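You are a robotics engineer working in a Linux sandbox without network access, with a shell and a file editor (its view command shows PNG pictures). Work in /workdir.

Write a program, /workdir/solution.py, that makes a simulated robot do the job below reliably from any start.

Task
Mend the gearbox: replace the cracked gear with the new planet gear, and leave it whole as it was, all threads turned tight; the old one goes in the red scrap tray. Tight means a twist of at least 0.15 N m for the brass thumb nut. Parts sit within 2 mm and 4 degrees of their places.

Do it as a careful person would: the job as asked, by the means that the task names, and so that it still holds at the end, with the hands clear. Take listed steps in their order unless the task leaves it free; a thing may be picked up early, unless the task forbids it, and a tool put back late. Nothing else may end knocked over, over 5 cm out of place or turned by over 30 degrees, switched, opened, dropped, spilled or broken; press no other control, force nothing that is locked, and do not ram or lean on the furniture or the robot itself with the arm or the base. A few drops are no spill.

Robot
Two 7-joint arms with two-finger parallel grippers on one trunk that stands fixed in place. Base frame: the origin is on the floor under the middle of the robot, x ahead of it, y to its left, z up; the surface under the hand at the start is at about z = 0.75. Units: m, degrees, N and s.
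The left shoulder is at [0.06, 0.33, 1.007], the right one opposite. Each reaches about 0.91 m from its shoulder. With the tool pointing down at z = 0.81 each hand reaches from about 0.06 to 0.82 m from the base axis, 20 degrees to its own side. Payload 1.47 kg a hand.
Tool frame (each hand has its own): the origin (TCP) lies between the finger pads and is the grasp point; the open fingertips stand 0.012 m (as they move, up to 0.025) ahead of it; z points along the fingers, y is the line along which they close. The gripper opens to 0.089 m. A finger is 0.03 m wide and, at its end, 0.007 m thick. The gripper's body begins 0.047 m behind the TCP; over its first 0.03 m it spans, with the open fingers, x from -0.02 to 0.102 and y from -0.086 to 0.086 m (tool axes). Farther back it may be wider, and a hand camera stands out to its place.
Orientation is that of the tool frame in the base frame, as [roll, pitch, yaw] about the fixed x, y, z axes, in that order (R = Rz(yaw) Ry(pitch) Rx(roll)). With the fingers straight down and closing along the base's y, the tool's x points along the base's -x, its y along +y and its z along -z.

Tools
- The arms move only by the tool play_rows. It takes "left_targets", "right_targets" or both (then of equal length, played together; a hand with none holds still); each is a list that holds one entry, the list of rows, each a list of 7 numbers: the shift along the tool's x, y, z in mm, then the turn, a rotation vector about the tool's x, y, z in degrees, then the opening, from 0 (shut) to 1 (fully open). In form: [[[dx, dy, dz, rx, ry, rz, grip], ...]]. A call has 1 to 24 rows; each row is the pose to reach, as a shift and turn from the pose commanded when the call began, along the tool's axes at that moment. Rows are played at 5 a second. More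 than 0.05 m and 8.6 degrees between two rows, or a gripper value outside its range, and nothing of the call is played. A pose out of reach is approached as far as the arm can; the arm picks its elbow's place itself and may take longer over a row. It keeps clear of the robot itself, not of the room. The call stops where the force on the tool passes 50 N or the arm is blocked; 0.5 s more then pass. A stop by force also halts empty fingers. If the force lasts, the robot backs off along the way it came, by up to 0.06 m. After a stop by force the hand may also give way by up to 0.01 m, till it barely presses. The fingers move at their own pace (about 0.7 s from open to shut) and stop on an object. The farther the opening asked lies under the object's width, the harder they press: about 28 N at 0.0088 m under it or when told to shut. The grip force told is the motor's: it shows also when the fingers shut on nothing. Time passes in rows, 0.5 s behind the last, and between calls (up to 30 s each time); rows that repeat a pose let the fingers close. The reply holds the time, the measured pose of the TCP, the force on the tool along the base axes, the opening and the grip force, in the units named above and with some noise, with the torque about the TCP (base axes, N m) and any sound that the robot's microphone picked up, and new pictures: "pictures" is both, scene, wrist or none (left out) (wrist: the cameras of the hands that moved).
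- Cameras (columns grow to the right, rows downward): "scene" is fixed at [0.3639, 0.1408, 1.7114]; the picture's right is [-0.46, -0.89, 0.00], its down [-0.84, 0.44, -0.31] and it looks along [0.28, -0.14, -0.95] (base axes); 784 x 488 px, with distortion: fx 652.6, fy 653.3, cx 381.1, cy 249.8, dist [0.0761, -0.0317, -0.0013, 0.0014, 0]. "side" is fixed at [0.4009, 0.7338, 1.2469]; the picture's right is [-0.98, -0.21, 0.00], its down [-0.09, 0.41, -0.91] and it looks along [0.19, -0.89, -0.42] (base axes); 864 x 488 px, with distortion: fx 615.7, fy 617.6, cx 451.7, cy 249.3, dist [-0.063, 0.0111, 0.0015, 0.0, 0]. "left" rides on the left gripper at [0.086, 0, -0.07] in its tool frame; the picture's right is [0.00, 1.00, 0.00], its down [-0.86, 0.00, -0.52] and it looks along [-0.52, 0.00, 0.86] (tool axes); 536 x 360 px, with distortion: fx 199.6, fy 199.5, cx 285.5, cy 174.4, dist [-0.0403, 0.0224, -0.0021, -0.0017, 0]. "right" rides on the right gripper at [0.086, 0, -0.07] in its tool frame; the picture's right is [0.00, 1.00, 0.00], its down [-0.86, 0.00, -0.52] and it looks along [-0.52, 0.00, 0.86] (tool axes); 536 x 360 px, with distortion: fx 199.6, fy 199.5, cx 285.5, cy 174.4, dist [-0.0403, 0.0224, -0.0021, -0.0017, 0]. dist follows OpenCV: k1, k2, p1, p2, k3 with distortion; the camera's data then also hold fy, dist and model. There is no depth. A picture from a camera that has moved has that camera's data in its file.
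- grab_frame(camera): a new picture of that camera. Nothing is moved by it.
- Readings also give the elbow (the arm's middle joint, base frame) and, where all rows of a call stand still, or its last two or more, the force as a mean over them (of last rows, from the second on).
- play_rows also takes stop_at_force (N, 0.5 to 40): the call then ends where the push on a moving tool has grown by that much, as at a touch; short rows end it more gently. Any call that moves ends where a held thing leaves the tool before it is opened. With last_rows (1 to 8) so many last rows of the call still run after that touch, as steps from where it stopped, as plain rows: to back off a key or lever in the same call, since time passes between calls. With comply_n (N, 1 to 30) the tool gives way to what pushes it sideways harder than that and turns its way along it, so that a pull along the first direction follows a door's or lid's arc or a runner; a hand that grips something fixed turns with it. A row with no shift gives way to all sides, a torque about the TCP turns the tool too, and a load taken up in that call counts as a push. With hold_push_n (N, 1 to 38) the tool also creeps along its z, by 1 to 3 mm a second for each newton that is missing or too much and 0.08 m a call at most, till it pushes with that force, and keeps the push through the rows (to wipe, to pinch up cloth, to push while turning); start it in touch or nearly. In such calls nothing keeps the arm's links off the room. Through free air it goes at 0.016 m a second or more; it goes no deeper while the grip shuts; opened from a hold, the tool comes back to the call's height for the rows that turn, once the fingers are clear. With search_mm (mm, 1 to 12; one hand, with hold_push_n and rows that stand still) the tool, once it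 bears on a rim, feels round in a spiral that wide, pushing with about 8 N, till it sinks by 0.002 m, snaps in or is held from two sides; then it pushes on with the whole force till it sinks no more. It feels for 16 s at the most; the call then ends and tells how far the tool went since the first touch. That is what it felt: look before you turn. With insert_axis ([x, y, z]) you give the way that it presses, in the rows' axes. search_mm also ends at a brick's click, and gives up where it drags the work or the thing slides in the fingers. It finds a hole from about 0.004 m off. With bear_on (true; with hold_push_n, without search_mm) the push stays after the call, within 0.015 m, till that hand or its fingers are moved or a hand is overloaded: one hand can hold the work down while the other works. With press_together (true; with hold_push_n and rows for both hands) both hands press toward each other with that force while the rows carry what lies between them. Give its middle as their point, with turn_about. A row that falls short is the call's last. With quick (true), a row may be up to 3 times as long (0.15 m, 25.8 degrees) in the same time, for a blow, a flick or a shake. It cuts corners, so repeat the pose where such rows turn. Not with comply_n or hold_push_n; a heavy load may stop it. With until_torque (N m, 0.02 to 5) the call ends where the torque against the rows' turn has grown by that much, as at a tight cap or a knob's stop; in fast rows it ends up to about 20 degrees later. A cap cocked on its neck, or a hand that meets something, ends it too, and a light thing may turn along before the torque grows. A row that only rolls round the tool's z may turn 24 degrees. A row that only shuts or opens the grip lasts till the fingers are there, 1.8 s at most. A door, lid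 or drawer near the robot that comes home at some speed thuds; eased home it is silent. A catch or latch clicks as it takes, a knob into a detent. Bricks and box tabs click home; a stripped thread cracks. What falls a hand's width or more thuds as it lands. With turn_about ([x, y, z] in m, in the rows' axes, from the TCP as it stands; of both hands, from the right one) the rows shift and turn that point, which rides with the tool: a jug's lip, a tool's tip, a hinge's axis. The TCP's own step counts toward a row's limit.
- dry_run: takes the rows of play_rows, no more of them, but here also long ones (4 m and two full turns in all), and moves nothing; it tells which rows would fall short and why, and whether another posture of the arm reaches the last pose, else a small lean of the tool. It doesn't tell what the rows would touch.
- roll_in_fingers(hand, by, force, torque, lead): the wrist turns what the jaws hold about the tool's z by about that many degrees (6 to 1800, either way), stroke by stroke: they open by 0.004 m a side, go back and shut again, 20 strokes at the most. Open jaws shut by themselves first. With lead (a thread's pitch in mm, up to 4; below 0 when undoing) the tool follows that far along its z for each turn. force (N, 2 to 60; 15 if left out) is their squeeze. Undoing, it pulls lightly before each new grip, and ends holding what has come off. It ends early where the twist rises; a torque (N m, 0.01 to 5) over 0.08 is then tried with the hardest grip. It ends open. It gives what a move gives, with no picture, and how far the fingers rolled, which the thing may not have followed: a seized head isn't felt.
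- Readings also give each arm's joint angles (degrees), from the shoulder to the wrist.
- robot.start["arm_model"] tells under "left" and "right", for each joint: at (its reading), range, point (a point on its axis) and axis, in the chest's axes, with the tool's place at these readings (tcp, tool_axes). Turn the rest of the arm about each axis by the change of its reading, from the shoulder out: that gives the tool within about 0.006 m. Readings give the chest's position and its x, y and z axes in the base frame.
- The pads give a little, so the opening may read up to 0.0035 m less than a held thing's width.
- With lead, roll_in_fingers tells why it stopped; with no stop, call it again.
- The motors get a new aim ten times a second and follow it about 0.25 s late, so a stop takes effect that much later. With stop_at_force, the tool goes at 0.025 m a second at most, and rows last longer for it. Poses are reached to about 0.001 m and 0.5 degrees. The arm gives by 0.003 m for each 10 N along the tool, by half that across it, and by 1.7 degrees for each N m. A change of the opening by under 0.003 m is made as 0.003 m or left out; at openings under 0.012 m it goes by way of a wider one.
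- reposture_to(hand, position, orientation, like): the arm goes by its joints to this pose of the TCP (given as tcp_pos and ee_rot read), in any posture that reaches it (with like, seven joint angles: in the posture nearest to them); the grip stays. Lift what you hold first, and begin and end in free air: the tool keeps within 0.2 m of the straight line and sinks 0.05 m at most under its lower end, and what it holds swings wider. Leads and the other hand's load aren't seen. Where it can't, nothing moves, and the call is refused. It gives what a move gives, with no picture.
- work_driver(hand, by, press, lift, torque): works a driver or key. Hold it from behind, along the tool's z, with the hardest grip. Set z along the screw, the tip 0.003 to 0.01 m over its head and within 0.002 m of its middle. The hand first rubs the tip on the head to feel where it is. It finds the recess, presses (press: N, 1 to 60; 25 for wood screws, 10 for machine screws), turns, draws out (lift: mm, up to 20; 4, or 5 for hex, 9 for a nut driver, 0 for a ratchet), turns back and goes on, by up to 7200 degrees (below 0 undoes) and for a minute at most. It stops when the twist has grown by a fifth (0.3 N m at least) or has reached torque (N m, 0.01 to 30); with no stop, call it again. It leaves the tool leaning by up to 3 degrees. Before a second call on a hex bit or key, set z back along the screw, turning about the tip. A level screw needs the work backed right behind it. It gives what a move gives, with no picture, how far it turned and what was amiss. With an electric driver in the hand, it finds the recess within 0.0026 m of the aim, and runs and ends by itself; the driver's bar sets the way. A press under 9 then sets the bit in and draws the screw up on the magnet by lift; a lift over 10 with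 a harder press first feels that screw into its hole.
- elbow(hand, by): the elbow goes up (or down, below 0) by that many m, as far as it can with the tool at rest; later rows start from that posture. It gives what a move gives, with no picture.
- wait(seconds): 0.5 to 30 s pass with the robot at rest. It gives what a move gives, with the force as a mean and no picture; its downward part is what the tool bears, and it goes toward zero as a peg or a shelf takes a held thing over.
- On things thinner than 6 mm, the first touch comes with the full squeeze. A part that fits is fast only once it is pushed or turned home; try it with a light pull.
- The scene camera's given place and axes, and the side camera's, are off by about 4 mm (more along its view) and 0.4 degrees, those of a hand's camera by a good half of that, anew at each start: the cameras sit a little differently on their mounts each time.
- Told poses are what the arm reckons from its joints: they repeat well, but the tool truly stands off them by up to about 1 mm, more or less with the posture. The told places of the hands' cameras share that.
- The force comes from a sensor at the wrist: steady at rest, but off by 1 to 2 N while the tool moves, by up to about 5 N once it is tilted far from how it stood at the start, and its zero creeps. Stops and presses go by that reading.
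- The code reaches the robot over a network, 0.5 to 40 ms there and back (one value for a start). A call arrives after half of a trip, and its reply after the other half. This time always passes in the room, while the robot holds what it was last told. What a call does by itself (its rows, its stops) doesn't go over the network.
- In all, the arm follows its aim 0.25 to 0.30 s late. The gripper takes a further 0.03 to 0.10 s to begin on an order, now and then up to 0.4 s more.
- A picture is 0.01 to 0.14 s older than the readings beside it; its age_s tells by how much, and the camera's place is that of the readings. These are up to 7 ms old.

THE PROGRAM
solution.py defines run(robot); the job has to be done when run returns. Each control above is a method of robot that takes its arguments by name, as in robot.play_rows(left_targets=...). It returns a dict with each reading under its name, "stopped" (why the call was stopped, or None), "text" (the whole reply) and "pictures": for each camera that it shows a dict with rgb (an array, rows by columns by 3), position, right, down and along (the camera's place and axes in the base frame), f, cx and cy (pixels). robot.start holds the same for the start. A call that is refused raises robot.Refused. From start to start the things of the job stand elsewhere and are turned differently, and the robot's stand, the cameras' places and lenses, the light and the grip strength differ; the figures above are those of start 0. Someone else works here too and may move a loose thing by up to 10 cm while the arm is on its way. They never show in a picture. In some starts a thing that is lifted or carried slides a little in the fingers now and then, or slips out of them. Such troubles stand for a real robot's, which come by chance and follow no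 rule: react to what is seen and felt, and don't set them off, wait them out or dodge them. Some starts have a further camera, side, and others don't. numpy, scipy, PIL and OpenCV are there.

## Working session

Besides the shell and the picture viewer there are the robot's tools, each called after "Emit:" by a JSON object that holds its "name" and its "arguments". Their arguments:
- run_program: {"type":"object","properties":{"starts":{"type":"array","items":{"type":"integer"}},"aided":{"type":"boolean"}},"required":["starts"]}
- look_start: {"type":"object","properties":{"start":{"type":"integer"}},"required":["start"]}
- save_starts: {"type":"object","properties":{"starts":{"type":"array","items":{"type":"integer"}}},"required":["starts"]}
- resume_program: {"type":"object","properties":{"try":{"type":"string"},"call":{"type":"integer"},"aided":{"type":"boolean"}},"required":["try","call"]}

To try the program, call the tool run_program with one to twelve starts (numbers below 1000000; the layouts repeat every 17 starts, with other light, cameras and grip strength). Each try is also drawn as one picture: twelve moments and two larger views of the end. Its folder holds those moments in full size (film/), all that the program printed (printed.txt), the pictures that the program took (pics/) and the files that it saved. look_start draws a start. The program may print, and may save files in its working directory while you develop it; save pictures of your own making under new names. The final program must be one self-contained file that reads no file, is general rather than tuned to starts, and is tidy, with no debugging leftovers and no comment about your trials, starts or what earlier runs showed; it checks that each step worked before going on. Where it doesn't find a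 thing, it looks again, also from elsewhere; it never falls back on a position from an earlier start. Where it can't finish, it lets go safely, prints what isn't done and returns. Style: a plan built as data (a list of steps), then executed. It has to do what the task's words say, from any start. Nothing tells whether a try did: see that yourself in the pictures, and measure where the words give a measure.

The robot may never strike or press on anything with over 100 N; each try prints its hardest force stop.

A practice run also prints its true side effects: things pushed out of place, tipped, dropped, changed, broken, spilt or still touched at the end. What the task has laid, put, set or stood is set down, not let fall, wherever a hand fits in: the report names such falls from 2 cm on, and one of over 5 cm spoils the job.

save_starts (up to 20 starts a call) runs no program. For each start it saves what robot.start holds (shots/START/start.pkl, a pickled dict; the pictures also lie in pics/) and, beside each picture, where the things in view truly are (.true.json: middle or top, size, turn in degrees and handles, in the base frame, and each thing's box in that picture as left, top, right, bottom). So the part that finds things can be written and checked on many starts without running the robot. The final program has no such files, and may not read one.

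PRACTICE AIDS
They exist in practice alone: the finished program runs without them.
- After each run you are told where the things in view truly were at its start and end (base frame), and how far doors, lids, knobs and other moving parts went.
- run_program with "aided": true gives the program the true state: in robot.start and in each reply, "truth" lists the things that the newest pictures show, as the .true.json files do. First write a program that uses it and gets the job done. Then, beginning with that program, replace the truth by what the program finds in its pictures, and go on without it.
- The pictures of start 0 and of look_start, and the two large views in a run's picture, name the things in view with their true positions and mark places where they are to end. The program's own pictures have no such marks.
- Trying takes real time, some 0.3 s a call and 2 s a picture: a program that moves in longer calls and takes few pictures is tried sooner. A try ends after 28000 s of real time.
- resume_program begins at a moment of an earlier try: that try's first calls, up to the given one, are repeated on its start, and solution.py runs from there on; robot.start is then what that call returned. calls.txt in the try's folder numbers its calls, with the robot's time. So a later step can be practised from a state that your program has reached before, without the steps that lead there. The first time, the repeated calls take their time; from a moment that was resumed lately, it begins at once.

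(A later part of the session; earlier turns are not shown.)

```bash
cd /workdir && cat src/60_steps.py src/50_bench.py
```

```text
# ---------------------------------------------------------------- the steps of the job

def tuck_elbows(shop):
    for arm in shop.arms:
        arm.tuck_elbow()


def find_gearbox(shop):
    """Pick out the blue cover, and choose the arm that is to work on the gearbox."""
    def pictures():
        shop.use(None)
        yield shop.fixed_view()
        for arm in shop.arms:
            yield arm.look()
        for arm in shop.arms:
            point = np.array([0.55, 0.1 * arm.side, BENCH_Z + 0.3])
            shop.use(arm).travel(point, arm.yaw_at(point, 30))
            yield arm.look()

    for view in pictures():
        for place in shop.cover.hints(view, np.array([0.55, 0, BENCH_Z + COVER_TOP - COVER_HEIGHT]), 0.35):
            shop.centre = at(place, BENCH_Z)
            for arm in shop.arms:
                far_side = at(place + 0.025 * unit(heading(place - arm.shoulder)), shop.ceiling)
                if arm.reaches(far_side, arm.yaw_at(place, 30)):
                    shop.main, arm.leans, arm.most_swing = arm, (-60, 35), 360
                    return
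    raise Halt("no gearbox is to be seen within reach")


def measure_gearbox(shop):
    """See the nuts from three sides and touch one: that gives the studs' places and the camera's true mount."""
    arm, sightings, ears = shop.use(shop.main), [], 0
    arm.opening, arm.mount, top = 0.6, np.zeros(6), None
    for swing in (30, 150, 270):
        yaw = arm.yaw_at(shop.centre, swing)
        arm.travel(at(shop.centre + 0.02 * unit(yaw), shop.ceiling), yaw)
        view = arm.look()
        for place in shop.cover.hints(view, shop.centre + UP * (COVER_TOP - COVER_HEIGHT), 0.03, 0.001)[:1]:
            top = at(place, shop.centre[2] + NUT_TOP)
            brass = Nut.colour(view.around(top, np.linspace(0.024, 0.036, 5))[0]).mean(1)
            shop.turn += wrap(ripple(brass, 3)[0] - shop.turn, 120)
            holes = [find_hole(view, stud, NUT_HOLE, 0.007, Nut.colour, rim=3.0) for stud in studs_of(top, shop.turn)]
            sightings += [(view, k, view.project(hole)) for k, hole in enumerate(holes) if hole is not None]
            ears += painted(view.around(at(top, shop.centre[2] + RING_TOP), [0.069, 0.071])[0], GREEN).mean(1)
            shop.centre = at(top, shop.centre[2])
    if len(sightings) < 7:
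        raise Again("the nuts did not show clearly")
    _, top, shop.turn, _ = calibrate(sightings, top, shop.turn, 0.005)

    nut = min(studs_of(top, shop.turn), key=lambda stud: apart(stud, arm.shoulder))
    yaw = arm.yaw_at(nut, 30)
    arm.opening = 0.0
    arm.travel(at(nut, shop.ceiling), yaw)
    arm.lower(nut + UP * 0.008, yaw)
    if not arm.touch(nut - UP * 0.008, yaw):
        raise Again("the nut was not where it seemed")
    top = at(top, arm.lowest)
    arm.rise(shop.ceiling)

    arm.mount, top, shop.turn, miss = calibrate(sightings, top, shop.turn, 0.0003)
    if miss > 2.5:
        raise Again("the pictures of the nuts do not agree")
    shop.centre, shop.ears = top - UP * NUT_TOP, ripple(ears, 2)[0]
    for number, nut in enumerate(shop.nuts):
        nut.seat = shop.stud(number, STUD_TOP)
        nut.stand(shop.stud(number, COVER_TOP), fitted=True)
    shop.cover.seat, shop.cover.turn = shop.centre + UP * PIN_TOP, shop.turn
    shop.cover.stand(shop.cover.seat, fitted=True)


def take_stock(shop):
    """Map the bench, find the tray and the new gear, and keep a place free for the cover."""
    views, wanted = [], (shop.tray, shop.new_gear)
    for view in shop.overviews(shop.main):
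        views.append(view)
        shop.map_bench(views)
        for part in wanted:
            seen = [(apart(hint, view.place), hint) for view in views for hint in shop.hints(part, view)[:1]]
            part.place = min(seen, key=lambda s: s[0], default=(0, None))[1]
        if len(views) > 3 and all(part.place is not None for part in wanted):
            for place, radius in [(part.place, part.radius) for part in wanted] + [(shop.centre, 0.075)]:
                shop.clutter &= shop.beyond(place, radius + 0.025)
            spot = shop.free_spot(shop.cover, shop.centre + [-0.03, 0, 0], lambda spot: shop.easy(shop.main, shop.cover, spot))
            if spot is not None:
                shop.kept[shop.cover] = spot
                return
    raise Halt("the scrap tray, the new gear or room for the cover is not to be seen")


def stroke_ends(arm, stud):
    """The least and the greatest yaw that the wrist allows over a stud."""
    return sorted(arm.yaw_at(stud, swing) for swing in (24, 336))


def on_thread(arm):
    """Pull lightly at the nut in the hand: one that is on its thread does not come along."""
    before = arm.tip
    arm.move(before + UP * 0.003)
    arm.held.fitted = arm.tip[2] - before[2] < 0.001
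    if arm.held.fitted:
        arm.move(before)
    return arm.held.fitted


def grip_nut(shop, nut, yaw):
    """Take a nut that is on its stud, with the wrist rolled to `yaw`; if it is in the hand, it is let go first."""
    arm, tip = shop.use(shop.main), nut.place + UP * nut.clearance
    if arm.held:
        arm.held = None
        arm.grip(nut.opening)
        arm.spin(yaw - arm.yaw)
        arm.move(tip, yaw, 0)
    else:
        arm.opening = nut.opening
        arm.travel(at(tip, shop.ceiling), yaw)
        arm.lower(tip, yaw)
    arm.seize(nut)


def turn_nut(shop, nut, yaw, **stops):
    """Turn the nut in the hand till the hand stands at `yaw`, following the thread."""
    arm = shop.main
    before = arm.yaw
    stopped = arm.spin(yaw - before, rise=THREAD_PITCH * (yaw - before) / 360, **stops)
    height = nut.place[2] + THREAD_PITCH * (arm.yaw - before) / 360
    nut.place = at(nut.place, np.clip(height, shop.centre[2] + COVER_TOP, shop.centre[2] + STUD_TOP))
    return stopped


def take_off_nut(shop, number):
    arm, nut = shop.main, shop.nuts[number]
    first, last = stroke_ends(arm, nut.seat)
    for _ in range(12):
        if not nut.fitted:
            return
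        grip_nut(shop, nut, first)
        turn_nut(shop, nut, last)
        if not on_thread(arm):
            shop.put_aside(arm)
    raise Halt(f"{nut.name} does not come off")


def lift_out(shop, part, tip, yaw):
    """Take a part that sits on the pins, and draw it straight up."""
    arm = shop.use(shop.main)
    arm.opening = PIN_OPENING
    arm.travel(at(tip, shop.ceiling), yaw)
    arm.lower(tip, yaw)
    arm.seize(part)
    part.fitted = False
    if arm.move(at(tip, shop.passing_height(arm)), yaw, 0, step=0.005, stop_at_force=12):
        part.astray = True
        arm.release()
        raise Again(f"{part.name} sticks")


def handy_yaw(arm, point, yaws):
    """Of several yaws, the one that needs the least roll from the wrist's rest."""
    return min((yaw for yaw in yaws if 12 <= arm.swing(point, yaw) <= 348), key=lambda yaw: arm.swing(point, yaw))


def take_off_cover(shop):
    arm, cover = shop.main, shop.cover
    if cover.fitted:
        yaw = handy_yaw(arm, shop.centre, shop.turn + np.array([0, 120, 240]))
        lift_out(shop, cover, cover.place + cover.grip_circle * unit(yaw) + UP * 0.0015, yaw)
        shop.put_aside(arm)


def look_into_gearbox(shop):
    """A picture from straight above the gearbox."""
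    arm = shop.use(shop.main)
    yaw = arm.yaw_at(shop.centre, 30)
    arm.opening = 0.6
    arm.travel(at(shop.centre + 0.06 * unit(yaw), shop.ceiling), yaw)
    return arm.look()


def find_cracked_gear(shop):
    """The cracked gear is the one planet that has not the colour of the new one; the others show how the teeth mesh."""
    view, old, new = look_into_gearbox(shop), shop.old_gear, shop.new_gear
    seats = [shop.stud(k, PLATE_TOP) for k in range(3)]
    orange = [painted(view.around(seat + UP * TEETH_HEIGHT, [0.012, 0.014])[0], ORANGE).mean() for seat in seats]
    gap, *sound = np.argsort(orange)
    if not orange[gap] < 0.25 < orange[sound[0]]:
        raise Again("it is not clear which gear is the cracked one")
    shop.gap, old.seat, new.seat = int(gap), seats[gap], seats[gap]
    old.stand(old.seat, fitted=True)
    one, other = (new.teeth(view, seats[k]) - shop.turn - 120 * k for k in sound)
    new.mesh = one + wrap(other - one, new.PITCH) / 2


def hub_grip(shop, gear):
    """Fingertips and yaw for a gear that is down on its pin; the gear learns how it must sit in the fingers for that."""
    arm, seat, outward = shop.main, gear.seat, shop.turn + 120 * shop.gap
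    yaw = handy_yaw(arm, seat, [outward, outward + 180])
    gear.set_back, gear.swing = abs(gear.set_back) * (1 if yaw == outward else -1), arm.swing(seat, yaw)
    return seat - gear.set_back * unit(yaw) + UP * (TEETH_HEIGHT + 0.003), yaw


def in_tray(shop):
    """Look whether the cracked gear lies in the tray."""
    return shop.tray.holds(shop.locate(shop.tray), shop.old_gear)


def scrap_cracked_gear(shop):
    arm, gear, tray = shop.main, shop.old_gear, shop.tray
    if in_tray(shop) and not gear.fitted:
        return
    if gear.fitted:
        lift_out(shop, gear, *hub_grip(shop, gear))
        if shop.best_grip(arm, tray, 0) is None:
            shop.put_aside(arm, shop.arms)
    if not arm.held:
        gear.swing = 35.0
        shop.locate(gear)
        grips = (shop.best_grip(arm, gear, lean) for lean in LEANS for arm in shop.arms if shop.best_grip(arm, tray, lean))
        grip = next(filter(None, grips), None)
        if grip is None:
            shop.fetch(gear)
            shop.put_aside(shop.main, shop.arms)
            raise Again("no hand reached both the cracked gear and the tray")
        shop.take(gear, grip)
        arm = grip.arm
    _, _, tip, yaw, lean = shop.best_grip(arm, tray, round(arm.lean / 5) * 5)
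    arm.travel(at(tip, shop.passing_height(arm)), yaw, lean)
    found = tray.measure(arm.glance(), tray.place, 0.02)
    if found is None:
        raise Again("the tray is not where it was")
    tray.place, tray.turn = found
    shop.set_down(arm, tray.place + UP * TRAY_FLOOR)
    if not in_tray(shop):
        raise Again("the cracked gear is not to be seen in the tray")


def present(shop, place, yaw):
    """Bring the part in the main hand over a place, just above the studs, and see how it lies in the fingers."""
    arm, part = shop.main, shop.main.held
    arm.travel(at(arm.tip_for(place, yaw), shop.passing_height(arm)), yaw)
    found = part.measure_held(arm.glance(), *arm.grasp())
    if found is None:
        raise Again(f"{part.name} does not lie right in the fingers")
    arm.note_grasp(*found)


def feel_for_hole(arm, radius):
    arm.play([np.zeros(6)] * 4, hold_push_n=4, search_mm=radius)


def fit_new_gear(shop):
    arm, gear, seat = shop.main, shop.new_gear, shop.new_gear.seat
    if gear.fitted:
        return
    _, yaw = hub_grip(shop, gear)
    shop.fetch(gear)
    present(shop, seat, yaw)
    yaw += wrap(gear.mesh - arm.lag, gear.PITCH)
    aim = arm.tip_for(seat, yaw)
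    arm.move(at(aim, arm.tip[2]), yaw, 0)
    arm.lower(aim + UP * (PIN_TOP - PLATE_TOP + 0.004), yaw)
    arm.touch(aim - UP * 0.003, yaw)
    if arm.tip[2] - aim[2] > TEETH_HEIGHT + 0.004:
        feel_for_hole(arm, 2)
        arm.touch(at(arm.tip, aim[2] - 0.003), yaw)
    for nudge in (3, -3, 6, -6, 9, -9):
        if arm.tip[2] - aim[2] > 0.002:
            arm.move(arm.tip + UP * 0.002)
            arm.move(arm.tip_for(at(seat, arm.grasp()[0][2]), yaw + nudge), yaw + nudge, 0)
            arm.touch(at(arm.tip, aim[2] - 0.003), yaw + nudge)
    if arm.tip[2] - aim[2] > 0.002:
        raise Again("the new gear does not go down on its pin")
    arm.release()
    gear.place, gear.fitted = seat, arm.touch(arm.tip - UP * 0.006, arm.yaw) and arm.lowest < seat[2] + TEETH_HEIGHT + 0.002
    gear.astray = not gear.fitted
    arm.rise(shop.ceiling)
    if gear.astray:
        raise Again("the new gear does not sit on the plate")


def fit_cover(shop):
    arm, cover, seat = shop.main, shop.cover, shop.cover.seat
    if cover.fitted:
        return
    yaw = handy_yaw(arm, seat, shop.turn + np.array([0, 120, 240]))
    cover.swing = arm.swing(seat, yaw)
    shop.fetch(cover)
    present(shop, seat, yaw)
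    yaw += wrap(shop.turn - yaw - arm.lag, 120)
    lean = arm.upright if abs(arm.upright) > 1.5 else 0
    aim = arm.tip_for(seat, yaw, lean)
    arm.move(at(aim, arm.tip[2] - 0.001), yaw, lean)
    arm.touch(aim - UP * 0.003, yaw, lean)
    if arm.tip[2] - aim[2] > 0.002:
        feel_for_hole(arm, 3)
        arm.touch(at(arm.tip, aim[2] - 0.003), yaw, lean)
    if arm.tip[2] - aim[2] > 0.002:
        raise Again("the cover does not go down on the studs")
    arm.release()
    arm.rise(shop.centre[2] + STUD_TOP + 0.015)
    top = shop.centre + UP * COVER_TOP
    arm.opening = 0.0
    arm.move(at(top, arm.tip[2]), yaw, 0)
    cover.fitted = arm.touch(top - UP * 0.005, yaw, force=4) and arm.lowest < top[2] + 0.002
    cover.place, cover.turn, cover.astray = seat, shop.turn, not cover.fitted
    arm.rise(shop.ceiling)
    if cover.astray:
        raise Again("the cover does not sit on the pins")


def start_nut(shop, nut, stud):
    """Set the nut in the hand on its stud and turn it till it has caught the thread."""
    arm, missed = shop.main, False
    last, first = stroke_ends(arm, stud)
    for _ in range(4):
        present(shop, stud, first)
        aim = arm.tip_for(stud, first)
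        arm.move(aim + UP * 0.008, first, 0)
        if not arm.touch(aim - UP * 0.005, first, force=2):
            break
        if arm.tip[2] - aim[2] > 0.0015:
            arm.offset[2] += arm.tip[2] - aim[2]    # it has slid down in the fingers, and so seemed to lie off to one side
            continue
        if missed:
            feel_for_hole(arm, 3)
        arm.play([[0, 0, 1, 0, 0, 0]])
        nut.place, missed = stud, True
        turn_nut(shop, nut, last, until_torque=0.1)
        if on_thread(arm):
            return
    raise Again(f"{nut.name} did not catch its thread")


def twist_home(arm):
    """Tighten in small steps. Returns the greatest twist felt, which stays small if the nut is not yet down."""
    most = 0.0
    for count in range(16):
        arm.spin(-4, step=2)
        twist = arm.read("torque")[2]
        if twist > TWIST or (most > 0.17 and twist < most - 0.02) or (count > 9 and most < 0.05):
            return max(most, twist)
        most = max(most, twist)
    return most


def screw_on_nut(shop, number):
    arm, nut = shop.main, shop.nuts[number]
    last, first = stroke_ends(arm, nut.seat)
    if nut.fitted:
        grip_nut(shop, nut, first)
        turn_nut(shop, nut, last, until_torque=0.1)
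        on_thread(arm)
    else:
        nut.swing = arm.swing(nut.seat, first)
        shop.fetch(nut)
    if not nut.fitted:
        start_nut(shop, nut, nut.seat)
    for _ in range(12):
        grip_nut(shop, nut, first)
        if turn_nut(shop, nut, last, until_torque=0.1):
            if arm.yaw - last < 70:
                grip_nut(shop, nut, first)
            if twist_home(arm) > 0.165:
                break
    else:
        raise Halt(f"{nut.name} does not get tight")
< truncated lines 368-396 >
....32, 0.002

    def __init__(self, robot):
        self.robot = robot
        readings = dict(robot.start)
        self.arms = [Arm(robot, name, readings) for name in ("left", "right")]
        self.main = self.arms[0]
        self.centre = None          # on the bench, under the middle of the gearbox
        self.turn = self.ears = 0.0
        self.gap = None             # number of the pin whose gear is cracked
        self.nuts = [Nut(f"the {which} nut", BRASS) for which in ("first", "second", "third")]
        self.cover, self.tray = Cover("the cover", BLUE), Tray("the scrap tray", RED)
        self.new_gear, self.old_gear = Gear("the new gear", ORANGE), Gear("the cracked gear", PALE)
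        self.parts = [*self.nuts, self.cover, self.tray, self.new_gear, self.old_gear]
        self.grid = self.bare = self.clutter = None
        self.kept = {}              # bench places set aside for parts

    def stud(self, number, height):
        return studs_of(self.centre + UP * height, self.turn)[number]

    @property
    def ceiling(self):
        """Height at which the fingertips, and what they hold, pass over everything."""
        return self.centre[2] + NUT_TOP + 0.02

    def use(self, arm):
        for other in self.arms:
            if other is not arm:
                other.park()
        return arm

    def fixed_view(self):
        return View(self.robot.grab_frame(camera="scene")["pictures"]["scene"])

    # room for the hand

    def bodies(self, but, step):
        """The paint and the surface points of the gearbox's pieces, and of all parts but one."""
        pins = [(STUD_CIRCLE, self.turn + 120 * k) for k in range(3)]
        planets = [pin for k, pin in enumerate(pins) if k != self.gap]
        pieces = {
            None: [Drum(MOTOR_RADIUS, 0, PLATE_LOW), Drum(PLATE_RADIUS, PLATE_LOW, PLATE_TOP),
                   *[Drum(r, PLATE_TOP, top, 0, *pin) for pin in pins for r, top in ((PIN_RADIUS, PIN_TOP), (STUD_RADIUS, STUD_TOP))]],
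            GREEN: [Drum(RING_RADIUS, PLATE_TOP, RING_TOP, RING_WALL), Drum(RING_WALL, PLATE_TOP, PLATE_TOP + TEETH_HEIGHT, RING_TEETH),
                    *[Drum(EAR_RADIUS, PLATE_TOP, RING_TOP, 0, EAR_CIRCLE, self.ears + side) for side in (0, 180)]],
            BRASS: [Drum(SUN_RADIUS, PLATE_TOP, PLATE_TOP + TEETH_HEIGHT), Drum(SUN_HUB, PLATE_TOP, RING_TOP)],
            ORANGE: [Drum(d.radius, PLATE_TOP + d.low, PLATE_TOP + d.high, 0, *pin) for pin in planets for d in Gear.drums],
        }
        return ([(paint, self.centre + surface(tuple(drums), step)) for paint, drums in pieces.items()]
                + [(p.paint, p.points(step)) for p in self.parts if p.place is not None and p is not but])

    def obstacles(self, but=None, step=0.004):
        return np.vstack([points for _, points in self.bodies(but, step)])

    def hidden(self, eye, points):
        """Which points the gearbox hides from a camera at `eye`."""
        behind = False
        for height in np.linspace(PLATE_TOP - 0.008, COVER_TOP, 4):
            share = (eye[2] - self.centre[2] - height) / (eye[2] - points[..., 2:])
            behind |= np.linalg.norm((eye + share * (points - eye) - self.centre)[..., :2], axis=-1) < PLATE_RADIUS + 0.004
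        return behind

    def pose_cost(self, arm, tip, yaw, lean, opening, obstacles, wanted=0.012):
        """How awkward a pose down among the parts is; infinite if the hand cannot take it."""
        if not (arm.reaches(tip, yaw, lean) and arm.reaches(tip + UP * 0.025, yaw, lean)):
            return np.inf
        gap = hand_gaps(obstacles, tip, yaw, lean, opening).min()
        if gap <= wanted / 12:
            return np.inf
        near = self.grid[::4, ::4][self.clutter[::4, ::4]]
        near = near[np.linalg.norm((near - tip)[:, :2], axis=1) < 0.14 + abs(lean) / 250]
        heights = (0.03, 0.1, 0.2) if abs(lean) > 17 else (0.1,)
        crowded = sum((hand_gaps(near + UP * z, tip, yaw, lean, opening) < 0.01).sum() for z in heights)
        return 2000 * max(wanted - gap, 0) + 0.5 * crowded

    def best_grip(self, arm, part, lean):
        """The cheapest way for this arm to get down to a part with this lean, or None."""
        obstacles, grips = self.obstacles(but=part), []
        for yaw, tip, cost in part.grips():
            cost += lean + self.pose_cost(arm, tip + UP * part.ledge, yaw, lean, part.opening, obstacles)
            cost += abs(arm.swing(tip, yaw) - (arm.swing(arm.tip, arm.yaw) if arm.held else part.swing)) / 50
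            cost += 4 * self.hidden(at(tip - 0.066 * unit(yaw), self.ceiling + 0.095), tip - 0.02 * unit(yaw))
            grips.append(Grip(cost, arm, tip, yaw, lean))
        return min((grip for grip in grips if grip.cost < np.inf), key=lambda grip: grip.cost, default=None)

    def any_grip(self, part):
        """A level grip of the main hand if there is one, else the cheapest of all, or None."""
        others = (self.best_grip(arm, part, lean) for arm in self.arms for lean in LEANS)
        return self.best_grip(self.main, part, 0) or min(
            filter(None, others), key=lambda grip: grip.cost + 10 * (grip.arm is not self.main), default=None)

    def free_spot(self, part, near, suits):
        """A bare place for the part, close to `near`, of which `suits` approves; None if there is none."""
        room = cv2.distanceTransform(self.bare.astype(np.uint8), cv2.DIST_L2, 5) * self.MAP_STEP
        spots = self.grid[::5, ::5][room[::5, ::5] > part.radius + 0.006]
        others = [(p.place, p.radius) for p in self.parts if p is not part and p.place is not None and not p.fitted]
        others += [(place, p.radius) for p, place in self.kept.items() if p is not part] + [(self.centre, PLATE_RADIUS + 0.015)]
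        for margin in (0.03, 0.015):
            for spot in sorted(spots, key=lambda s: apart(s, near)):
                if all(apart(spot, place) > radius + part.radius + margin for place, radius in others) and suits(spot):
                    return spot
        return None

    def easy(self, arm, part, spot):
        """Whether the arm has room to spare for taking the part up from that spot."""
        yaw = arm.yaw_at(spot, 30)
        tip = spot + UP * part.ledge + part.grip_circle * unit(yaw)
        return (arm.reaches(at(tip + 0.02 * unit(yaw), self.ceiling), yaw)
                and self.pose_cost(arm, tip, yaw, 0, part.opening, self.obstacles(but=part)) < 1)

    def put_cost(self, arm, spot, yaw, obstacles):
        """How awkward it is to put the part in the hand down; one that cannot be righted at once needs room for more turns."""
        lean = arm.held.put_lean(arm.upright, arm.leans)
        leans = {lean, *arm.leans} if arm is self.main and lean != arm.upright else {lean}
        opening = max(arm.held.opening, (arm.span + 0.01) / arm.STROKE)
        return sum(self.pose_cost(arm, arm.tip_over(spot, yaw, lean), yaw, lean, opening, obstacles) for lean in leans)

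    # looking

    def overviews(self, arm):
        """Pictures of the bench from high up, from one side of the gearbox after another."""
        for ahead, across in [(0.03, 0.0), (-0.1, -0.11), (-0.22, 0.0), (-0.1, 0.11), (0.03, 0.16), (0.0, -0.2)]:
            under = self.centre + [ahead, across * arm.side, 0.22]
            yaw = arm.yaw_at(under, 30)
            self.use(arm).opening = 1.0
            arm.travel(under + 0.086 * unit(yaw), yaw)
            yield arm.look()

    def map_bench(self, views):
        """Find the bare bench: the wide patches without edges that reach the robot's side of the gearbox."""
        seen = self.bare = False
        for view in views:
            plan = view.plan(self.centre, self.MAP_HALF, self.MAP_STEP)
            clear = plan.seen & view.clear(plan.points) & ~self.hidden(view.place, plan.points)
            light = np.log(cv2.GaussianBlur(plan.rgb, (0, 0), 1.0) + 15)
            smooth = clear & (cv2.morphologyEx(light, cv2.MORPH_GRADIENT, np.ones((3, 3))).max(-1) < 0.11)
            _, labels, stats, _ = cv2.connectedComponentsWithStats(smooth.astype(np.uint8), connectivity=4)
            wide = (stats[:, cv2.CC_STAT_AREA] > 0.008 / self.MAP_STEP ** 2) & (stats[:, cv2.CC_STAT_LEFT] < 0.6 * len(labels))
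            self.grid, self.bare, seen = plan.points, self.bare | (smooth & wide[labels]), seen | clear
        self.clutter = cv2.morphologyEx((seen & ~self.bare).astype(np.uint8), cv2.MORPH_OPEN, np.ones((9, 9))) > 0

    def beyond(self, place, radius):
        """The part of the bench's map outside a circle."""
        return np.linalg.norm((self.grid - place)[..., :2], axis=-1) > radius

    def before_clutter(self, eye, points):
        """Which points a camera at `eye` sees against things that are no part of the job."""
        share = (eye[2] - self.centre[2]) / (eye[2] - points[..., 2:]).clip(0.001)
        cells = ((eye + share * (points - eye) - self.grid[0, 0]) / self.MAP_STEP).clip(0, len(self.grid) - 1).astype(int)
        return self.clutter[cells[..., 1], cells[..., 0]]

    def hints(self, part, view):
        """Places on the bench where a picture may show the part, other than those of its like."""
        taken = [p.place for p in self.parts if type(p) is type(part) and p is not part and p.place is not None]
        return [hint for hint in part.hints(view, self.centre, 0.35)
                if np.linalg.norm((self.grid[self.bare] - hint)[:, :2], axis=1).min() < 0.06
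                and not self.hidden(view.place, hint + UP * part.height) and all(apart(hint, p) > 0.015 for p in taken)]

    def hover(self, grip):
        """Hold the hand's camera over a grip, and take a picture."""
        arm = self.use(grip.arm)
        arm.travel(at(grip.tip + 0.02 * unit(grip.yaw), self.ceiling), grip.yaw, grip.lean)
        return arm.look()

    def look_closely(self, part, guess):
        """Measure a part near a guess, with the hand that would take it. Returns the picture and whether it was there."""
        known, part.place = part.place, at(guess, self.centre[2])
        nearest = min(self.arms, key=lambda arm: apart(arm.shoulder, guess))
        grip = self.any_grip(part) or Grip(0, nearest, part.place, nearest.yaw_at(guess, 30), 0)
        grip.arm.opening = max(part.opening, 0.4)
        view = self.hover(grip)
        found = part.measure(view, part.place, 0.018)
        part.place, part.turn = found or (known, part.turn)
        return view, found is not None

    def locate(self, part):
        """Find a loose part afresh: where it was last, else wherever a wider picture hints at it. Returns a close picture."""
        last, tried = part.place, []
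        first, found = self.look_closely(part, last)
        if found:
            return first

        def pictures():
            yield first
            yield from islice(self.overviews(self.main), 6 if part is self.tray else 2)

        for view in pictures():
            for hint in sorted(self.hints(part, view), key=lambda h: apart(h, last)):
                if apart(hint, last) < 0.14 and all(apart(hint, other) > 0.015 for other in tried):
                    tried.append(hint)
                    close, found = self.look_closely(part, hint)
                    if found:
                        return close
        part.astray = part is not self.tray
        raise Again(f"{part.name} is not where it was")

    # handling parts on the bench

    def passing_height(self, arm):
        """Height of the fingertips at which the part in the hand just clears the gearbox."""
        hanging = max(np.linalg.norm(arm.shape[:, ::2], axis=1).max(), 0.015) if arm.held.astray else max(arm.offset[2], 0.004)
        return self.obstacles(but=arm.held)[:, 2].max() + 0.008 + hanging

    def take(self, part, grip):
        """Take a part off the bench: feel for what lies beside the grip, and shut the fingers just above that."""
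        _, arm, tip, yaw, lean = grip
        ledge = tip + UP * (part.ledge + 0.015 * np.sin(np.radians(lean)))
        self.use(arm).opening = part.opening
        arm.travel(at(ledge, self.ceiling), yaw, lean)
        arm.lower(ledge + UP * 0.005, yaw, lean)
        if arm.touch(ledge - UP * 0.006, yaw, lean):
            part.place = at(part.place, arm.lowest - part.ledge)
            ledge = at(ledge, arm.tip[2])
        arm.move(ledge + UP * part.clearance, yaw, lean)
        arm.seize(part)

    def set_down(self, arm, spot):
        """Put the part in the hand down, as upright as can be, with a yaw that leaves the hand room and needs little roll."""
        part, lean = arm.held, arm.held.put_lean(arm.upright, arm.leans)
        obstacles, swing = self.obstacles(but=part), arm.swing(arm.tip, arm.yaw)
        costs = {yaw: self.put_cost(arm, spot, yaw, obstacles) for yaw in range(0, 360, 5)}
        yaw = min(costs, key=lambda yaw: costs[yaw] + abs(arm.swing(spot, yaw) - swing) / 30)
        if costs[yaw] == np.inf:
            raise Again(f"the {arm.name} hand has no room to put {part.name} down")
        tip = arm.tip_over(spot, yaw, lean)
        arm.travel(at(tip, self.passing_height(arm)), yaw, lean)
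        if costs[yaw] < 8 and not part.astray:
            arm.move(tip + UP * 0.03, yaw, lean)
        try:
            arm.lower(tip + UP * (0.025 if part.astray else 0.008), yaw, lean)
        except Again:
            self.bare &= self.beyond(spot, 0.02)
            raise
        if not arm.touch(tip - UP * 0.008, yaw, lean):
            raise Again(f"{part.name} met nothing to stand on")
        arm.release()
        arm.rise(self.ceiling)

    def put_aside(self, arm, takers=()):
        """Put the part in the hand on a free place nearby, from which the main arm and `takers` can take it."""
        part, obstacles = arm.held, self.obstacles(but=arm.held)

        def suits(spot):
            yaws = (arm.yaw_at(spot, swing) for swing in (30, 180, 135, 225, 90, 270))
            return (all(self.easy(taker, part, spot) for taker in (self.main, *takers))
                    and any(self.put_cost(arm, spot, yaw, obstacles) < 3 for yaw in yaws))

        way_out = self.centre + 0.08 * unit(heading(arm.tip - self.centre)) + [-0.05, 0, 0]
        spot = self.free_spot(part, self.kept.get(part, way_out), suits)
        if spot is None:
            raise Halt(f"there is no room to put {part.name} down")
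        self.set_down(arm, spot)

    def fetch(self, part):
        """Get a loose part into the main hand, held level; what lies too far off is first brought nearer."""
        if part.astray:
            raise (Trapped if self.cover.fitted else Halt)(f"no hand can get at {part.name}")
        for _ in range(3):
            self.locate(part)
            grip = self.any_grip(part)
            if grip is None:
                part.astray = True
                break
            self.take(part, grip)
            if grip.arm is self.main and grip.lean == 0:
                return
            self.put_aside(grip.arm)
        raise Again(f"{part.name} is hard to get at")
```

```bash
cd /workdir && sed -n 362,390p src/60_steps.py; sed -n 1,14p src/50_bench.py; cat src/40_arm.py
```

```text
            if arm.yaw - last < 70:
                grip_nut(shop, nut, first)
            if twist_home(arm) > 0.165:
                break
    else:
        raise Halt(f"{nut.name} does not get tight")
    if nut.place[2] > shop.centre[2] + COVER_TOP + 0.0015:
        take_off_nut(shop, number)
        raise Again(f"{nut.name} jammed before it was down")
    arm.held = None
    arm.grip(nut.opening)
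    arm.rise(shop.ceiling)


def look_over(shop):
    """Check that every nut shows where it belongs, and that the cracked gear is still in the tray."""
    scrap_cracked_gear(shop)
    view = look_into_gearbox(shop)
    for number, nut in enumerate(shop.nuts):
        if nut.measure(view, shop.stud(number, COVER_TOP), 0.003) is None:
            raise Again(f"{nut.name} does not show in its place")


def stand_back(shop):
    shop.use(None)

# ---------------------------------------------------------------- the bench and what stands on it

Grip = namedtuple("Grip", "cost arm tip yaw lean")
LEANS = (0, 5, 10, 15)


class Workshop:
    """Both arms and all that is known about the gearbox, the loose parts and the room around them."""
    MAP_HALF, MAP_STEP = 0.32, 0.002

    def __init__(self, robot):
        self.robot = robot
        readings = dict(robot.start)

# ---------------------------------------------------------------- one arm

class Halt(Exception):
    """The job cannot go on."""


class Trapped(Halt):
    """A fallen part cannot be got at while the cover is on."""


    """A step went wrong in a way that another attempt may mend."""


@lru_cache(maxsize=4096)
def pointing_down(yaw, lean=0.0):
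    """Tool axes with the fingers down and the camera behind them, looking along `yaw`; `lean` tips them ahead."""
    return Rotation.from_euler("xyz", [180, lean, 180 + yaw], degrees=True)


def hand_gaps(points, tip, yaw, lean, opening):
    """How far each point is from the hand, which is taken as a few boxes that reach upward without end."""
    x, y, z = pointing_down(yaw, lean).inv().apply(points - tip).T
    jaw = opening * Arm.STROKE / 2
    boxes = [(-0.015, 0.015, jaw + 0.008, 0.0), (-0.015, 0.015, jaw + 0.018, 0.017), (-0.018, 0.018, jaw + 0.035, 0.04),
             (-0.02, 0.02, jaw + 0.05, 0.058), (-0.065, 0.07, 0.045, 0.1), (0.068, 0.105, 0.018, 0.072)]
    return np.min([np.linalg.norm([np.maximum(back - x, x - front).clip(0), (abs(y) - side).clip(0), (z + low).clip(0)], axis=0)
                   for back, front, side, low in boxes], axis=0)


class Arm:
    """Moves are given for the point between the fingertips, with the hand's yaw and lean."""
    STROKE, TIP = 0.0888, 0.025
    LINKS, WRIST_OFFSET, WRIST_HEIGHT = 0.649, 0.076, 0.272

    def __init__(self, robot, name, readings):
        self.robot, self.name, self.readings = robot, name, readings
        self.side = 1 if name == "left" else -1
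        self.shoulder = np.array([0.06, 0.33 * self.side, 1.007])
        self.mount = np.zeros(6)
        self.opening, self.parked, self.cramped = 1.0, False, False
        self.leans, self.most_swing = (0, 15), 180      # how far the hand may lean and roll; more swings the elbow out
        self.held, self.span = None, 0.0                # the part in the hand, and the fingers' width on it
        self.offset, self.shape = np.zeros(3), None     # its place and its surface, from the fingertips
        self.lag, self.upright = 0.0, 0.0               # its turn from the yaw, and the lean at which it is upright
        self.aim = (self.read("tcp_pos"), self.axes)    # the commanded pose, from which rows are counted

    # what it reads

    def read(self, what):
        return np.array(self.readings[f"{self.name}_{what}"], float)

    @property
    def axes(self):
        return Rotation.from_euler("xyz", self.read("ee_rot"), degrees=True)

    @property
    def tip(self):
        return self.read("tcp_pos") + self.axes.apply([0, 0, self.TIP])

    @property
    def lean(self):
        return float(self.read("ee_rot")[1])

    @property
    def yaw(self):
        """The hand's yaw, counted on through the wrist's whole range."""
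        rough = self.yaw_at(self.tip, self.read("joint angles")[6] + 180)
        return float(rough + wrap(self.read("ee_rot")[2] - 180 - rough))

    @property
    def width(self):
        return float(self.read("gripper_width"))

    @property
    def lowest(self):
        """Height of the fingers' lowest edge; they draw back a little as they open or shut."""
        drawn_back = np.interp(self.width, [0, 0.013, 0.023, 0.036, 0.053, 0.089], [0.7, 0, 0, 0.6, 2.8, 12.8]) / 1000
        return self.tip[2] + drawn_back - 0.015 * abs(np.sin(np.radians(self.lean)))

    # where it can go

    def yaw_at(self, point, swing):
        """The yaw at which the wrist is rolled `swing` degrees into its range of a little under one turn."""
        return heading(point - self.shoulder) + self.side * swing

    def swing(self, point, yaw):
        return (self.side * (yaw - heading(point - self.shoulder))) % 360

    def spans(self, point, yaw, lean, spare):
        """Whether the arm is long enough for a pose, with so much to spare."""
        along = pointing_down(yaw, lean).apply([0, 0, 1])
        wrist = point - self.WRIST_HEIGHT * along - self.shoulder
        return np.hypot(wrist @ along, np.linalg.norm(np.cross(wrist, along)) - self.WRIST_OFFSET) < self.LINKS - spare

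    def reaches(self, point, yaw, lean=0.0):
        margin = 12 + max(-1.2 * (lean + 10), 0.5 * (lean - 15), 0)
        wrist = point - self.WRIST_HEIGHT * pointing_down(yaw, lean).apply(UP)
        return self.spans(point, yaw, lean, 0.004) and margin <= self.swing(point, yaw) <= self.most_swing - margin and wrist[0] > 0.26

    def within_reach(self, point, yaw, lean=0.0, spare=0.004):
        """The point itself, or the nearest one toward the shoulder for which the arm is long enough."""
        nearer = (point - d * unit(heading(point - self.shoulder)) for d in np.arange(0, 0.5, 0.002))
        return next((p for p in nearer if self.spans(p, yaw, lean, spare)), point)

    # moving

    def play(self, rows, **options):
        """Play rows, and return the reply. Raises Again if the part in the hand is lost on the way."""
        reply = self.robot.play_rows(**{f"{self.name}_targets": [[[*map(float, row), self.opening] for row in rows]]}, **options)
        self.readings.update(reply)
        self.parked = False
        place, axes = self.aim
        self.aim = (place + axes.apply(np.array(rows[-1][:3]) / 1000), axes * Rotation.from_rotvec(rows[-1][3:], degrees=True))
        short = "out of reach" in reply["text"]
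        self.cramped |= short or abs(self.lean) > 17
        if short or reply["stopped"] or "hold_push_n" in options or np.linalg.norm(self.read("tcp_pos") - self.aim[0]) > 0.005:
            self.follow(1.0)
        elif np.linalg.norm(self.read("force")) < 1.5:
            self.follow(0.15)
        if self.held and self.width < min(0.006, self.span / 2):
            part, self.held = self.held, None
            if not part.fitted:
                part.place, part.astray = self.grasp()[0], True
            raise Again(f"{part.name} slipped out of the fingers")
        return reply

    def follow(self, share):
        """Draw the reckoning of the commanded pose toward the measured one."""
        place, axes = self.aim
        self.aim = (place + share * (self.read("tcp_pos") - place), axes * (axes.inv() * self.axes) ** share)

    def move(self, point, yaw=None, lean=None, step=0.03, **options):
        """Go straight to a pose, as far as the arm's length allows. Returns why the move was stopped, or None."""
        yaw = self.yaw if yaw is None else self.yaw_at(point, self.swing(point, yaw))
        first = np.array([*self.tip, self.yaw, self.lean])
        last = np.array([*point, yaw, self.lean if lean is None else lean])
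        count = int(max(np.linalg.norm((last - first)[:3]) / step, np.linalg.norm((last - first)[3:]) / 7.5)) + 1
        for leg in np.array_split(np.linspace(first, last, count + 1)[1:], (count - 1) // 24 + 1):
            tcp, back, rows = self.aim[0], self.aim[1].inv(), []
            for pose in leg:
                axes, tip = pointing_down(*pose[3:]), self.within_reach(pose[:3], *pose[3:], spare=0.001)
                shift = back.apply(tip - axes.apply([0, 0, self.TIP]) - tcp)
                rows.append([*1000 * shift, *(back * axes).as_rotvec(degrees=True)])
            stopped = self.play(rows, **options)["stopped"]
            if stopped or np.linalg.norm(self.tip - tip) > 0.01:
                return stopped or "it fell short"
        return None

    def spin(self, by, rise=0.0, step=24.0, **options):
        """Roll about the fingers' axis, anticlockwise as seen from above."""
        count = int(np.ceil(abs(by) / step))
        return self.play([[0, 0, -1000 * rise * f, 0, 0, -by * f] for f in np.arange(1, count + 1) / count], **options)["stopped"]

    def travel(self, point, yaw, lean=0.0):
        """Go through free air to a pose above the work: up first, about level, and with long rolls made near the robot."""
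        if self.tip[2] < point[2] - 0.003:
            self.rise(point[2])
        if abs(self.lean) > 17:
            self.move(self.tip, lean=0)
        if abs(lean) > 17:
            self.travel(point, yaw)
        point = self.within_reach(point, yaw, lean)
        roll = self.yaw_at(point, self.swing(point, yaw)) - self.yaw
        spare = np.sign(roll) * (abs(roll) - 45) if abs(roll) > 60 and max(abs(lean), abs(self.lean)) < 2 else 0
        late = spare if point[0] < self.tip[0] else 0
        if spare and not late:
            self.spin(spare)
        stopped = self.move(point, yaw - late, lean)
        if late and not stopped:
            stopped = self.spin(late) or self.move(point, yaw, lean)
        if stopped:
            raise Again(f"the {self.name} hand did not get where it was sent")

    def rise(self, height, **options):
        """Go straight up out of the work, then in toward the shoulder if the arm is too short for more."""
        tip, yaw, lean = self.tip, self.yaw, self.lean
        top = self.within_reach(at(tip, height), yaw, lean)
        if apart(top, tip) > 0 and height > tip[2] + 0.03:
            self.move(tip + UP * 0.025, **options)
        return self.move(top, **options)

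    def lower(self, point, yaw, lean=0.0):
        """Come down to a pose, ready to stop at anything in the way."""
        for stage in ([point + UP * 0.02] if apart(point, self.tip) > 0.004 and self.tip[2] > point[2] + 0.03 else []) + [point]:
            if self.move(stage, yaw, lean, step=0.01, stop_at_force=6):
                raise Again(f"something was in the way of the {self.name} hand")

    def touch(self, point, yaw, lean=0.0, force=2.5):
        """Feel down toward a pose; tells whether something was met."""
        return bool(self.move(point, yaw, lean, step=0.001, stop_at_force=force))

    def grip(self, opening):
        self.opening = opening
        self.play([np.zeros(6)])

    def look(self):
        """A picture from the hand's camera, once the arm is at rest."""
        reply = self.play([np.zeros(6)] * 2, pictures="wrist")
        return View(reply["pictures"][self.name], self.mount)

    def glance(self):
        """A picture without waiting, good for what the hand holds."""
        return View(self.robot.grab_frame(camera=self.name)["pictures"][self.name], self.mount)

    def tuck_elbow(self):
        """Swing the elbow in toward the trunk, away from whatever stands beside the robot."""
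        self.readings.update(self.robot.reposture_to(
            hand=self.name, position=self.read("tcp_pos").tolist(), orientation=self.read("ee_rot").tolist(),
            like=[-15.0, -20.0, 30.0, 115.0, 10.0, 80.0, -160.0]))
        self.follow(1.0)
        self.cramped = False

    def park(self):
        """Stand by, high up in front of the shoulder."""
        if not self.parked:
            spot = self.shoulder + [0.32, -0.04 * self.side, 0.11]
            if self.tip[2] < BENCH_Z + 0.2:
                self.rise(BENCH_Z + 0.22)
            if abs(self.lean) > 2:
                self.move(self.tip, lean=0)
            if self.swing(self.tip, self.yaw) > 90:
                self.spin(self.yaw_at(self.tip, 45) - self.yaw)
            if self.move(spot, self.yaw_at(spot, 35), 0):
                self.tuck_elbow()
                self.move(spot, self.yaw_at(spot, 35), 0)
            self.parked = True

    # the part in the hand

    def seize(self, part, least=None, most=None):
        """Shut the fingers on a part, and check by their width that it is between them."""
        opening = self.opening
        self.grip(0.0)
        if not (least or part.width - 0.004) < self.width < (most or part.width + 0.002):
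            self.grip(max(opening, part.opening))
            part.fitted, part.astray = False, part.astray or part.fitted
            raise Again(f"the fingers did not get hold of {part.name}")
        self.held, self.span, self.shape = part, self.width, self.axes.inv().apply(part.points() - self.tip)
        self.note_grasp(part.place, part.turn, part.tipped(self.yaw))

    def note_grasp(self, place, turn, tipped=0.0):
        self.offset, self.lag, self.upright = self.axes.inv().apply(place - self.tip), turn - self.yaw, self.lean + tipped

    def grasp(self):
        """Place and turn of the part in the hand."""
        return self.tip + self.axes.apply(self.offset), self.yaw + self.lag

    def tip_for(self, place, yaw, lean=0.0):
        """Where the fingertips are when the part in the hand is at `place`."""
        return place - pointing_down(yaw, lean).apply(self.offset)

    def tip_over(self, spot, yaw, lean):
        """Where the fingertips are when they, or the part in the hand, come down on a spot."""
        shape = pointing_down(yaw, lean).apply(self.shape)
        return spot - at(shape.mean(0), min(shape[:, 2].min(), -0.015 * abs(np.sin(np.radians(lean)))))

    def release(self):
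        part, self.held = self.held, None
        part.place, part.turn = self.grasp()
        self.grip(max(part.opening, (self.span + 0.01) / self.STROKE))
```

```bash
cd /workdir && ./ev.py 019_start11 | tail -60; cat runs/019_start11/printed.txt | tail -30; cat build.py src/90_dev.py x_drop.py
```

```text
== runs/019_start11
 260[6] PRINT trying again: the third nut slipped out of the fingers
  fit (1.329,[485.7 16.7 751.2],axis[-0.1 0.15 0.98]) | true brass t [485, 19, 759] 124/0
 326[9] INJECTED drop of the cracked gear at [572.6 103.5 812.9] row 5
  fit (0.5582,[571.2 106.7 806.7],axis[ 0.41 -0.44 0.8 ]) | true cracked [571, 106, 811] 131/0
 502[12] INJECTED drop of the first nut at [626.3 209.3 846.4] row 4
  fit (0.6678,[601.9 106.9 821.5],axis[-0.56 0.09 -0.82]) | true brass t [597, 107, 814] -129/134
 546[12]  best_pinch(,first nut) = None [9.4s]
 548[12] PRINT opening the gearbox again: no hand can get at the first nut
  fit (0.6231,[602.4 106.4 821.4],axis[-0.61 0.11 -0.79]) | true brass t [597, 107, 814] -129/134
 573[13]  best_pinch(,first nut) = None [9.3s]
  fit (0.6609,[601.8 107.6 821.7],axis[-0.5 0.02 -0.87]) | true brass t [597, 107, 814] -129/134
 598[14]  best_pinch(,first nut) = None [9.0s]
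  fit (0.6609,[602.2 106.9 820.6],axis[-0.55 0.12 -0.83]) | true brass t [597, 107, 814] -129/134
 624[15]  best_pinch(,first nut) = None [9.4s]
  fit (0.6768,[602.6 106.7 820.5],axis[-0.64 0.12 -0.76]) | true brass t [597, 107, 814] -129/134
 649[16]  best_pinch(,first nut) = None [8.9s]
 656[16] PRINT trying again: the cover slipped out of the fingers
  fit (-0.03146,[ 185.8 -111.9 761.8],axis[ 1. -0.07 -0.02]) | true brass t [485, 19, 759] 124/0
 766[16]  retrieve(,first nut) !! Halt('the first nut is nowhere to be seen')
 770[16] PRINT stopped: the first nut is nowhere to be seen; not done: take off the cover, put the cover back, screw on nut 1 and tighten it, screw on nut 2 an
trying again: the third nut slipped out of the fingers
trying again: the cracked gear slipped out of the fingers
trying again: the first nut slipped out of the fingers
opening the gearbox again: no hand can get at the first nut
trying again: the cover slipped out of the fingers
stopped: the first nut is nowhere to be seen; not done: take off the cover, put the cover back, screw on nut 1
t=924 calls=494 right elbow min -0.3438
#!/usr/bin/env python3
"""build.py final | build.py dev [last=N] [from=runs/X:step] [extra=file]"""
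import sys,glob,re
src=''.join(open(f).read() for f in sorted(glob.glob('/workdir/src/[0-8]*.py')))
if sys.argv[1]=='dev':
    o=dict(a.split('=') for a in sys.argv[2:]); first,state,call=0,None,0
    if 'from' in o:
        d,first=o['from'].split(':'); first=int(first); state=open(f'{d}/state{first}.txt').read()
        call=int(re.search(rf'STEP {first} .* after call (\d+)',open(d+'/log.txt').read()).group(1)); print('resume',d,'call',call)
    src+=f"\nFIRST,LAST,CALL0,STATE={first},{o.get('last')},{call},{state!r}\n"
    src+="TRACE_FUNCS='calibrate on_thread look_into_gearbox present twist_home settle_gear fit_pose survey best_pinch take_stray retrieve'\nTRACE_SHOP='free_spot look_closely locate take set_down'\n"
    if 'extra' in o: src+=open(o['extra']).read()
    src+=open('/workdir/src/90_dev.py').read()
compile(src,'solution.py','exec'); open('/workdir/solution.py','w').write(src); print(len(src.splitlines()),'lines')

# ======== development harness (not part of the final program)
import pickle as _pk, base64 as _b64, traceback as _tb, time as _time, io as _io
_LOG = open('log.txt', 'w', buffering=1)
def _r(v):
    if isinstance(v, np.ndarray): return np.array2string(v * (1000 if v.shape == (3,) else 1), precision=1, suppress_small=True, max_line_width=300, threshold=12)
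    if isinstance(v, (float, np.floating)): return f'{v:.4g}'
    if isinstance(v, (list, tuple)): return '(' + ','.join(_r(x) for x in v[:6]) + ')'
    if isinstance(v, (Part, Arm)): return v.name.replace('the ', '')
    if isinstance(v, Rotation): return 'axis' + np.array2string(v.apply(UP), precision=2)
    if isinstance(v, View): return f"pic{v.picture.get('_n')}"
    if isinstance(v, Workshop) or callable(v): return ''
    return str(v)[:80]
class _Proxy:
    def __init__(s, robot): s._robot, s.n, s.start, s.Refused, s.truth, s.t, s.elb = robot, 0, robot.start, robot.Refused, {}, 0, 0
    def __getattr__(s, name):
        def call(**k):
            o = getattr(s._robot, name)(**k); s.n += 1; s.t = o.get('time', s.t)
            h = k.get('hand') or ('left' if 'left_targets' in k else 'right')
            line = f"    #{s.n} t{s.t:.0f} {name[:4]} "
            if h + '_tcp_pos' in o:
                rows = k.get(h + '_targets', [[[]]])[0]
                line += f"{h[0]} n{len(rows)} {np.round(rows[-1], 1).tolist()} -> {np.round(np.array(o[h + '_tcp_pos']) * 1000, 1).tolist()} {o[h + '_ee_rot']} F{o[h + '_force']} T{o[h + '_torque'][2]} w{o[h + '_gripper_width'] * 1000:.1f} j{[round(x) for x in o[h + '_joint angles']]}"
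                s.elb = min(s.elb, o['right_elbow'][1])
            line += ' ' + ' '.join(f'{a}={b}' for a, b in k.items() if a not in ('left_targets', 'right_targets', 'position', 'orientation', 'like', 'hand'))
            extra = ' | '.join(l for l in o['text'].split('\n') if l and not l.startswith(('left_', 'right_', 'chest', 'time', 'left j', 'right j', 'truth', 'picture', 'Picture')))
            _LOG.write(line + (' || ' + extra[:330] if extra else '') + '\n')
            for c, P in (o.get('pictures') or {}).items():
                P['_n'] = s.n
                _pk.dump({'pic': {**P, 'rgb': cv2.imencode('.png', P['rgb'])[1]}, 'last': {a: b for a, b in o.items() if a not in ('pictures', 'arm_model')}}, open(f'p{s.n}.pkl', 'wb'))
                if o.get('truth'): _LOG.write('      truth ' + '; '.join(f"{t['name'][:7]} {[round(1000 * x) for x in t['centre']]} {t['yaw']:.0f}/{t['tilt']:.0f}" for t in o['truth'] if 'centre' in t and t['name'].split()[-1] in ('gear', 'nut', 'cover', 'tray')) + '\n')
            return o
        return call
def _trace(owner, name):
    f = owner[name] if isinstance(owner, dict) else owner.__dict__[name]
    def g(*a, **k):
        t = _time.process_time()
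        try: out = f(*a, **k)
        except Exception as e:
            _LOG.write(f"  {name}({','.join(_r(x) for x in a)}) !! {e!r}\n"); raise
        _LOG.write(f"  {name}({','.join(_r(x) for x in a)}) = {_r(out)} [{_time.process_time() - t:.1f}s]\n")
        return out
    owner.__setitem__(name, g) if isinstance(owner, dict) else setattr(owner, name, g)
for _o, _names in [(globals(), TRACE_FUNCS), (Workshop, TRACE_SHOP)] + [(c, 'measure measure_held hints teeth') for c in (Part, Nut, Gear, Cover, Tray)]:
    for _n in _names.split():
        if _n in (_o if isinstance(_o, dict) else _o.__dict__): _trace(_o, _n)
def _dump(shop):
    ids = {id(x): ('part', i) for i, x in enumerate(shop.parts)}; ids.update({id(x): ('arm', i) for i, x in enumerate(shop.arms)})
    def enc(v):
        if id(v) in ids: return {'@': ids[id(v)]}
        if isinstance(v, dict): return {'D': [(enc(a), enc(b)) for a, b in v.items()]}
        if isinstance(v, list): return [enc(x) for x in v]
        return v
    keep = lambda o: {k: enc(v) for k, v in vars(o).items() if k not in ('robot', 'readings', 'grid') and not isinstance(v, View)}
    return [keep(o) for o in (shop, *shop.arms, *shop.parts)]
def _restore(shop, state):
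    objs = [shop, *shop.arms, *shop.parts]; T = {'part': list(shop.parts), 'arm': list(shop.arms)}
    def dec(v):
        if isinstance(v, dict): return T[v['@'][0]][v['@'][1]] if '@' in v else {dec(a): dec(b) for a, b in v['D']}
        return [dec(x) for x in v] if isinstance(v, list) else v
    for o, d in zip(objs, state): vars(o).update({k: dec(v) for k, v in d.items() if k != 'paint'})
    t = np.arange(-160, 161) * 0.002
    shop.grid = shop.centre + np.stack([*np.meshgrid(t, t), np.zeros((321, 321))], -1)
_attempt, _run, _make_plan, _step = attempt, run, make_plan, [0]
def make_plan(swapped=False): return _make_plan(True) if swapped else _make_plan()[FIRST:LAST]
def attempt(shop, step, arguments):
    import zlib
    i = FIRST + _step[0]; _step[0] += 1
    if STATE and i == FIRST: _restore(shop, _pk.loads(zlib.decompress(_b64.b64decode(STATE))))
    _LOG.write(f'STEP {i} {step.__name__}{arguments} after call {shop.robot.n} t{shop.robot.t:.0f}\n')
    open(f'state{i}.txt', 'w').write(_b64.b64encode(zlib.compress(_pk.dumps(_dump(shop)))).decode())
    return _attempt(shop, globals().get('dev_' + step.__name__, step), arguments)
_print = print
def print(*a): _LOG.write('PRINT ' + ' '.join(map(str, a)) + '\n'); _print(' '.join(map(str, a))[:110])
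def run(robot):
    p = _Proxy(robot); p.n = CALL0
    try: _run(p)
    except Exception: _LOG.write(_tb.format_exc()); _print(_tb.format_exc()[-300:])
    _print(f't={p.t:.0f} calls={p.n} right elbow min {p.elb}')
# ---- dev only: lets go of a carried part on purpose, to practise the recovery
_rng = np.random.default_rng(0)
_DROP = {'at': None}
_play = Arm.play
def _play_inject(self, rows, **options):
    if self.held and not self.held.fitted and _DROP['at'] is not None and np.any(np.array(rows) != 0) and 'hold_push_n' not in options:
        cost = len(rows) * (2 if 'stop_at_force' in options and np.linalg.norm(rows[0][:3]) > 6 else 1) + 2
        if _DROP['at'] < cost:
            k = min(int(_DROP['at'] * (len(rows) + 2) / cost), len(rows)); _DROP['at'] = None
            rows = (list(rows) + [rows[-1]] * 3)[:min(k + 2, 24)]; g = (self.span + 0.005) / self.STROKE
            r = self.robot.play_rows(**{f"{self.name}_targets": [[[*map(float, row), 0.0 if i < k else g] for i, row in enumerate(rows)]]})
            _LOG.write(f'INJECTED drop of {self.held.name} at {_r(self.tip)} row {k}\n')
            self.readings.update(r); self.follow(1.0); self.opening = 0.0
            return _play(self, [[0, 0, -25, 0, 0, 0]] if self.tip[2] < .86 else [np.zeros(6)]) and _play(self, [np.zeros(6)])
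        _DROP['at'] -= cost
    return _play(self, rows, **options)
Arm.play = _play_inject
_SEED = 4
_CHANCE = dict(take_off_nut=(0.15, 9), take_off_cover=(0.2, 10), scrap_cracked_gear=(0.8, 18), fit_new_gear=(0.8, 20), fit_cover=(0.6, 16), screw_on_nut=(0.4, 18))
_done = set()
def _wrap(name, p, span):
    f = globals()[name]
    def g(shop, *a):
        if (name, a) not in _done:
            _done.add((name, a)); r = np.random.default_rng([_SEED, int(shop.centre[0] * 200), int(abs(shop.centre[1]) * 200), int(abs(shop.tray.place[1]) * 100), len(name), *a])
            _DROP['at'] = r.uniform(0, span) if r.uniform() < p else None
        try: return f(shop, *a)
        finally: _DROP['at'] = None
    g.__name__ = name; globals()['dev_' + name] = g
for _k, _v in _CHANCE.items(): _wrap(_k, *_v)
```

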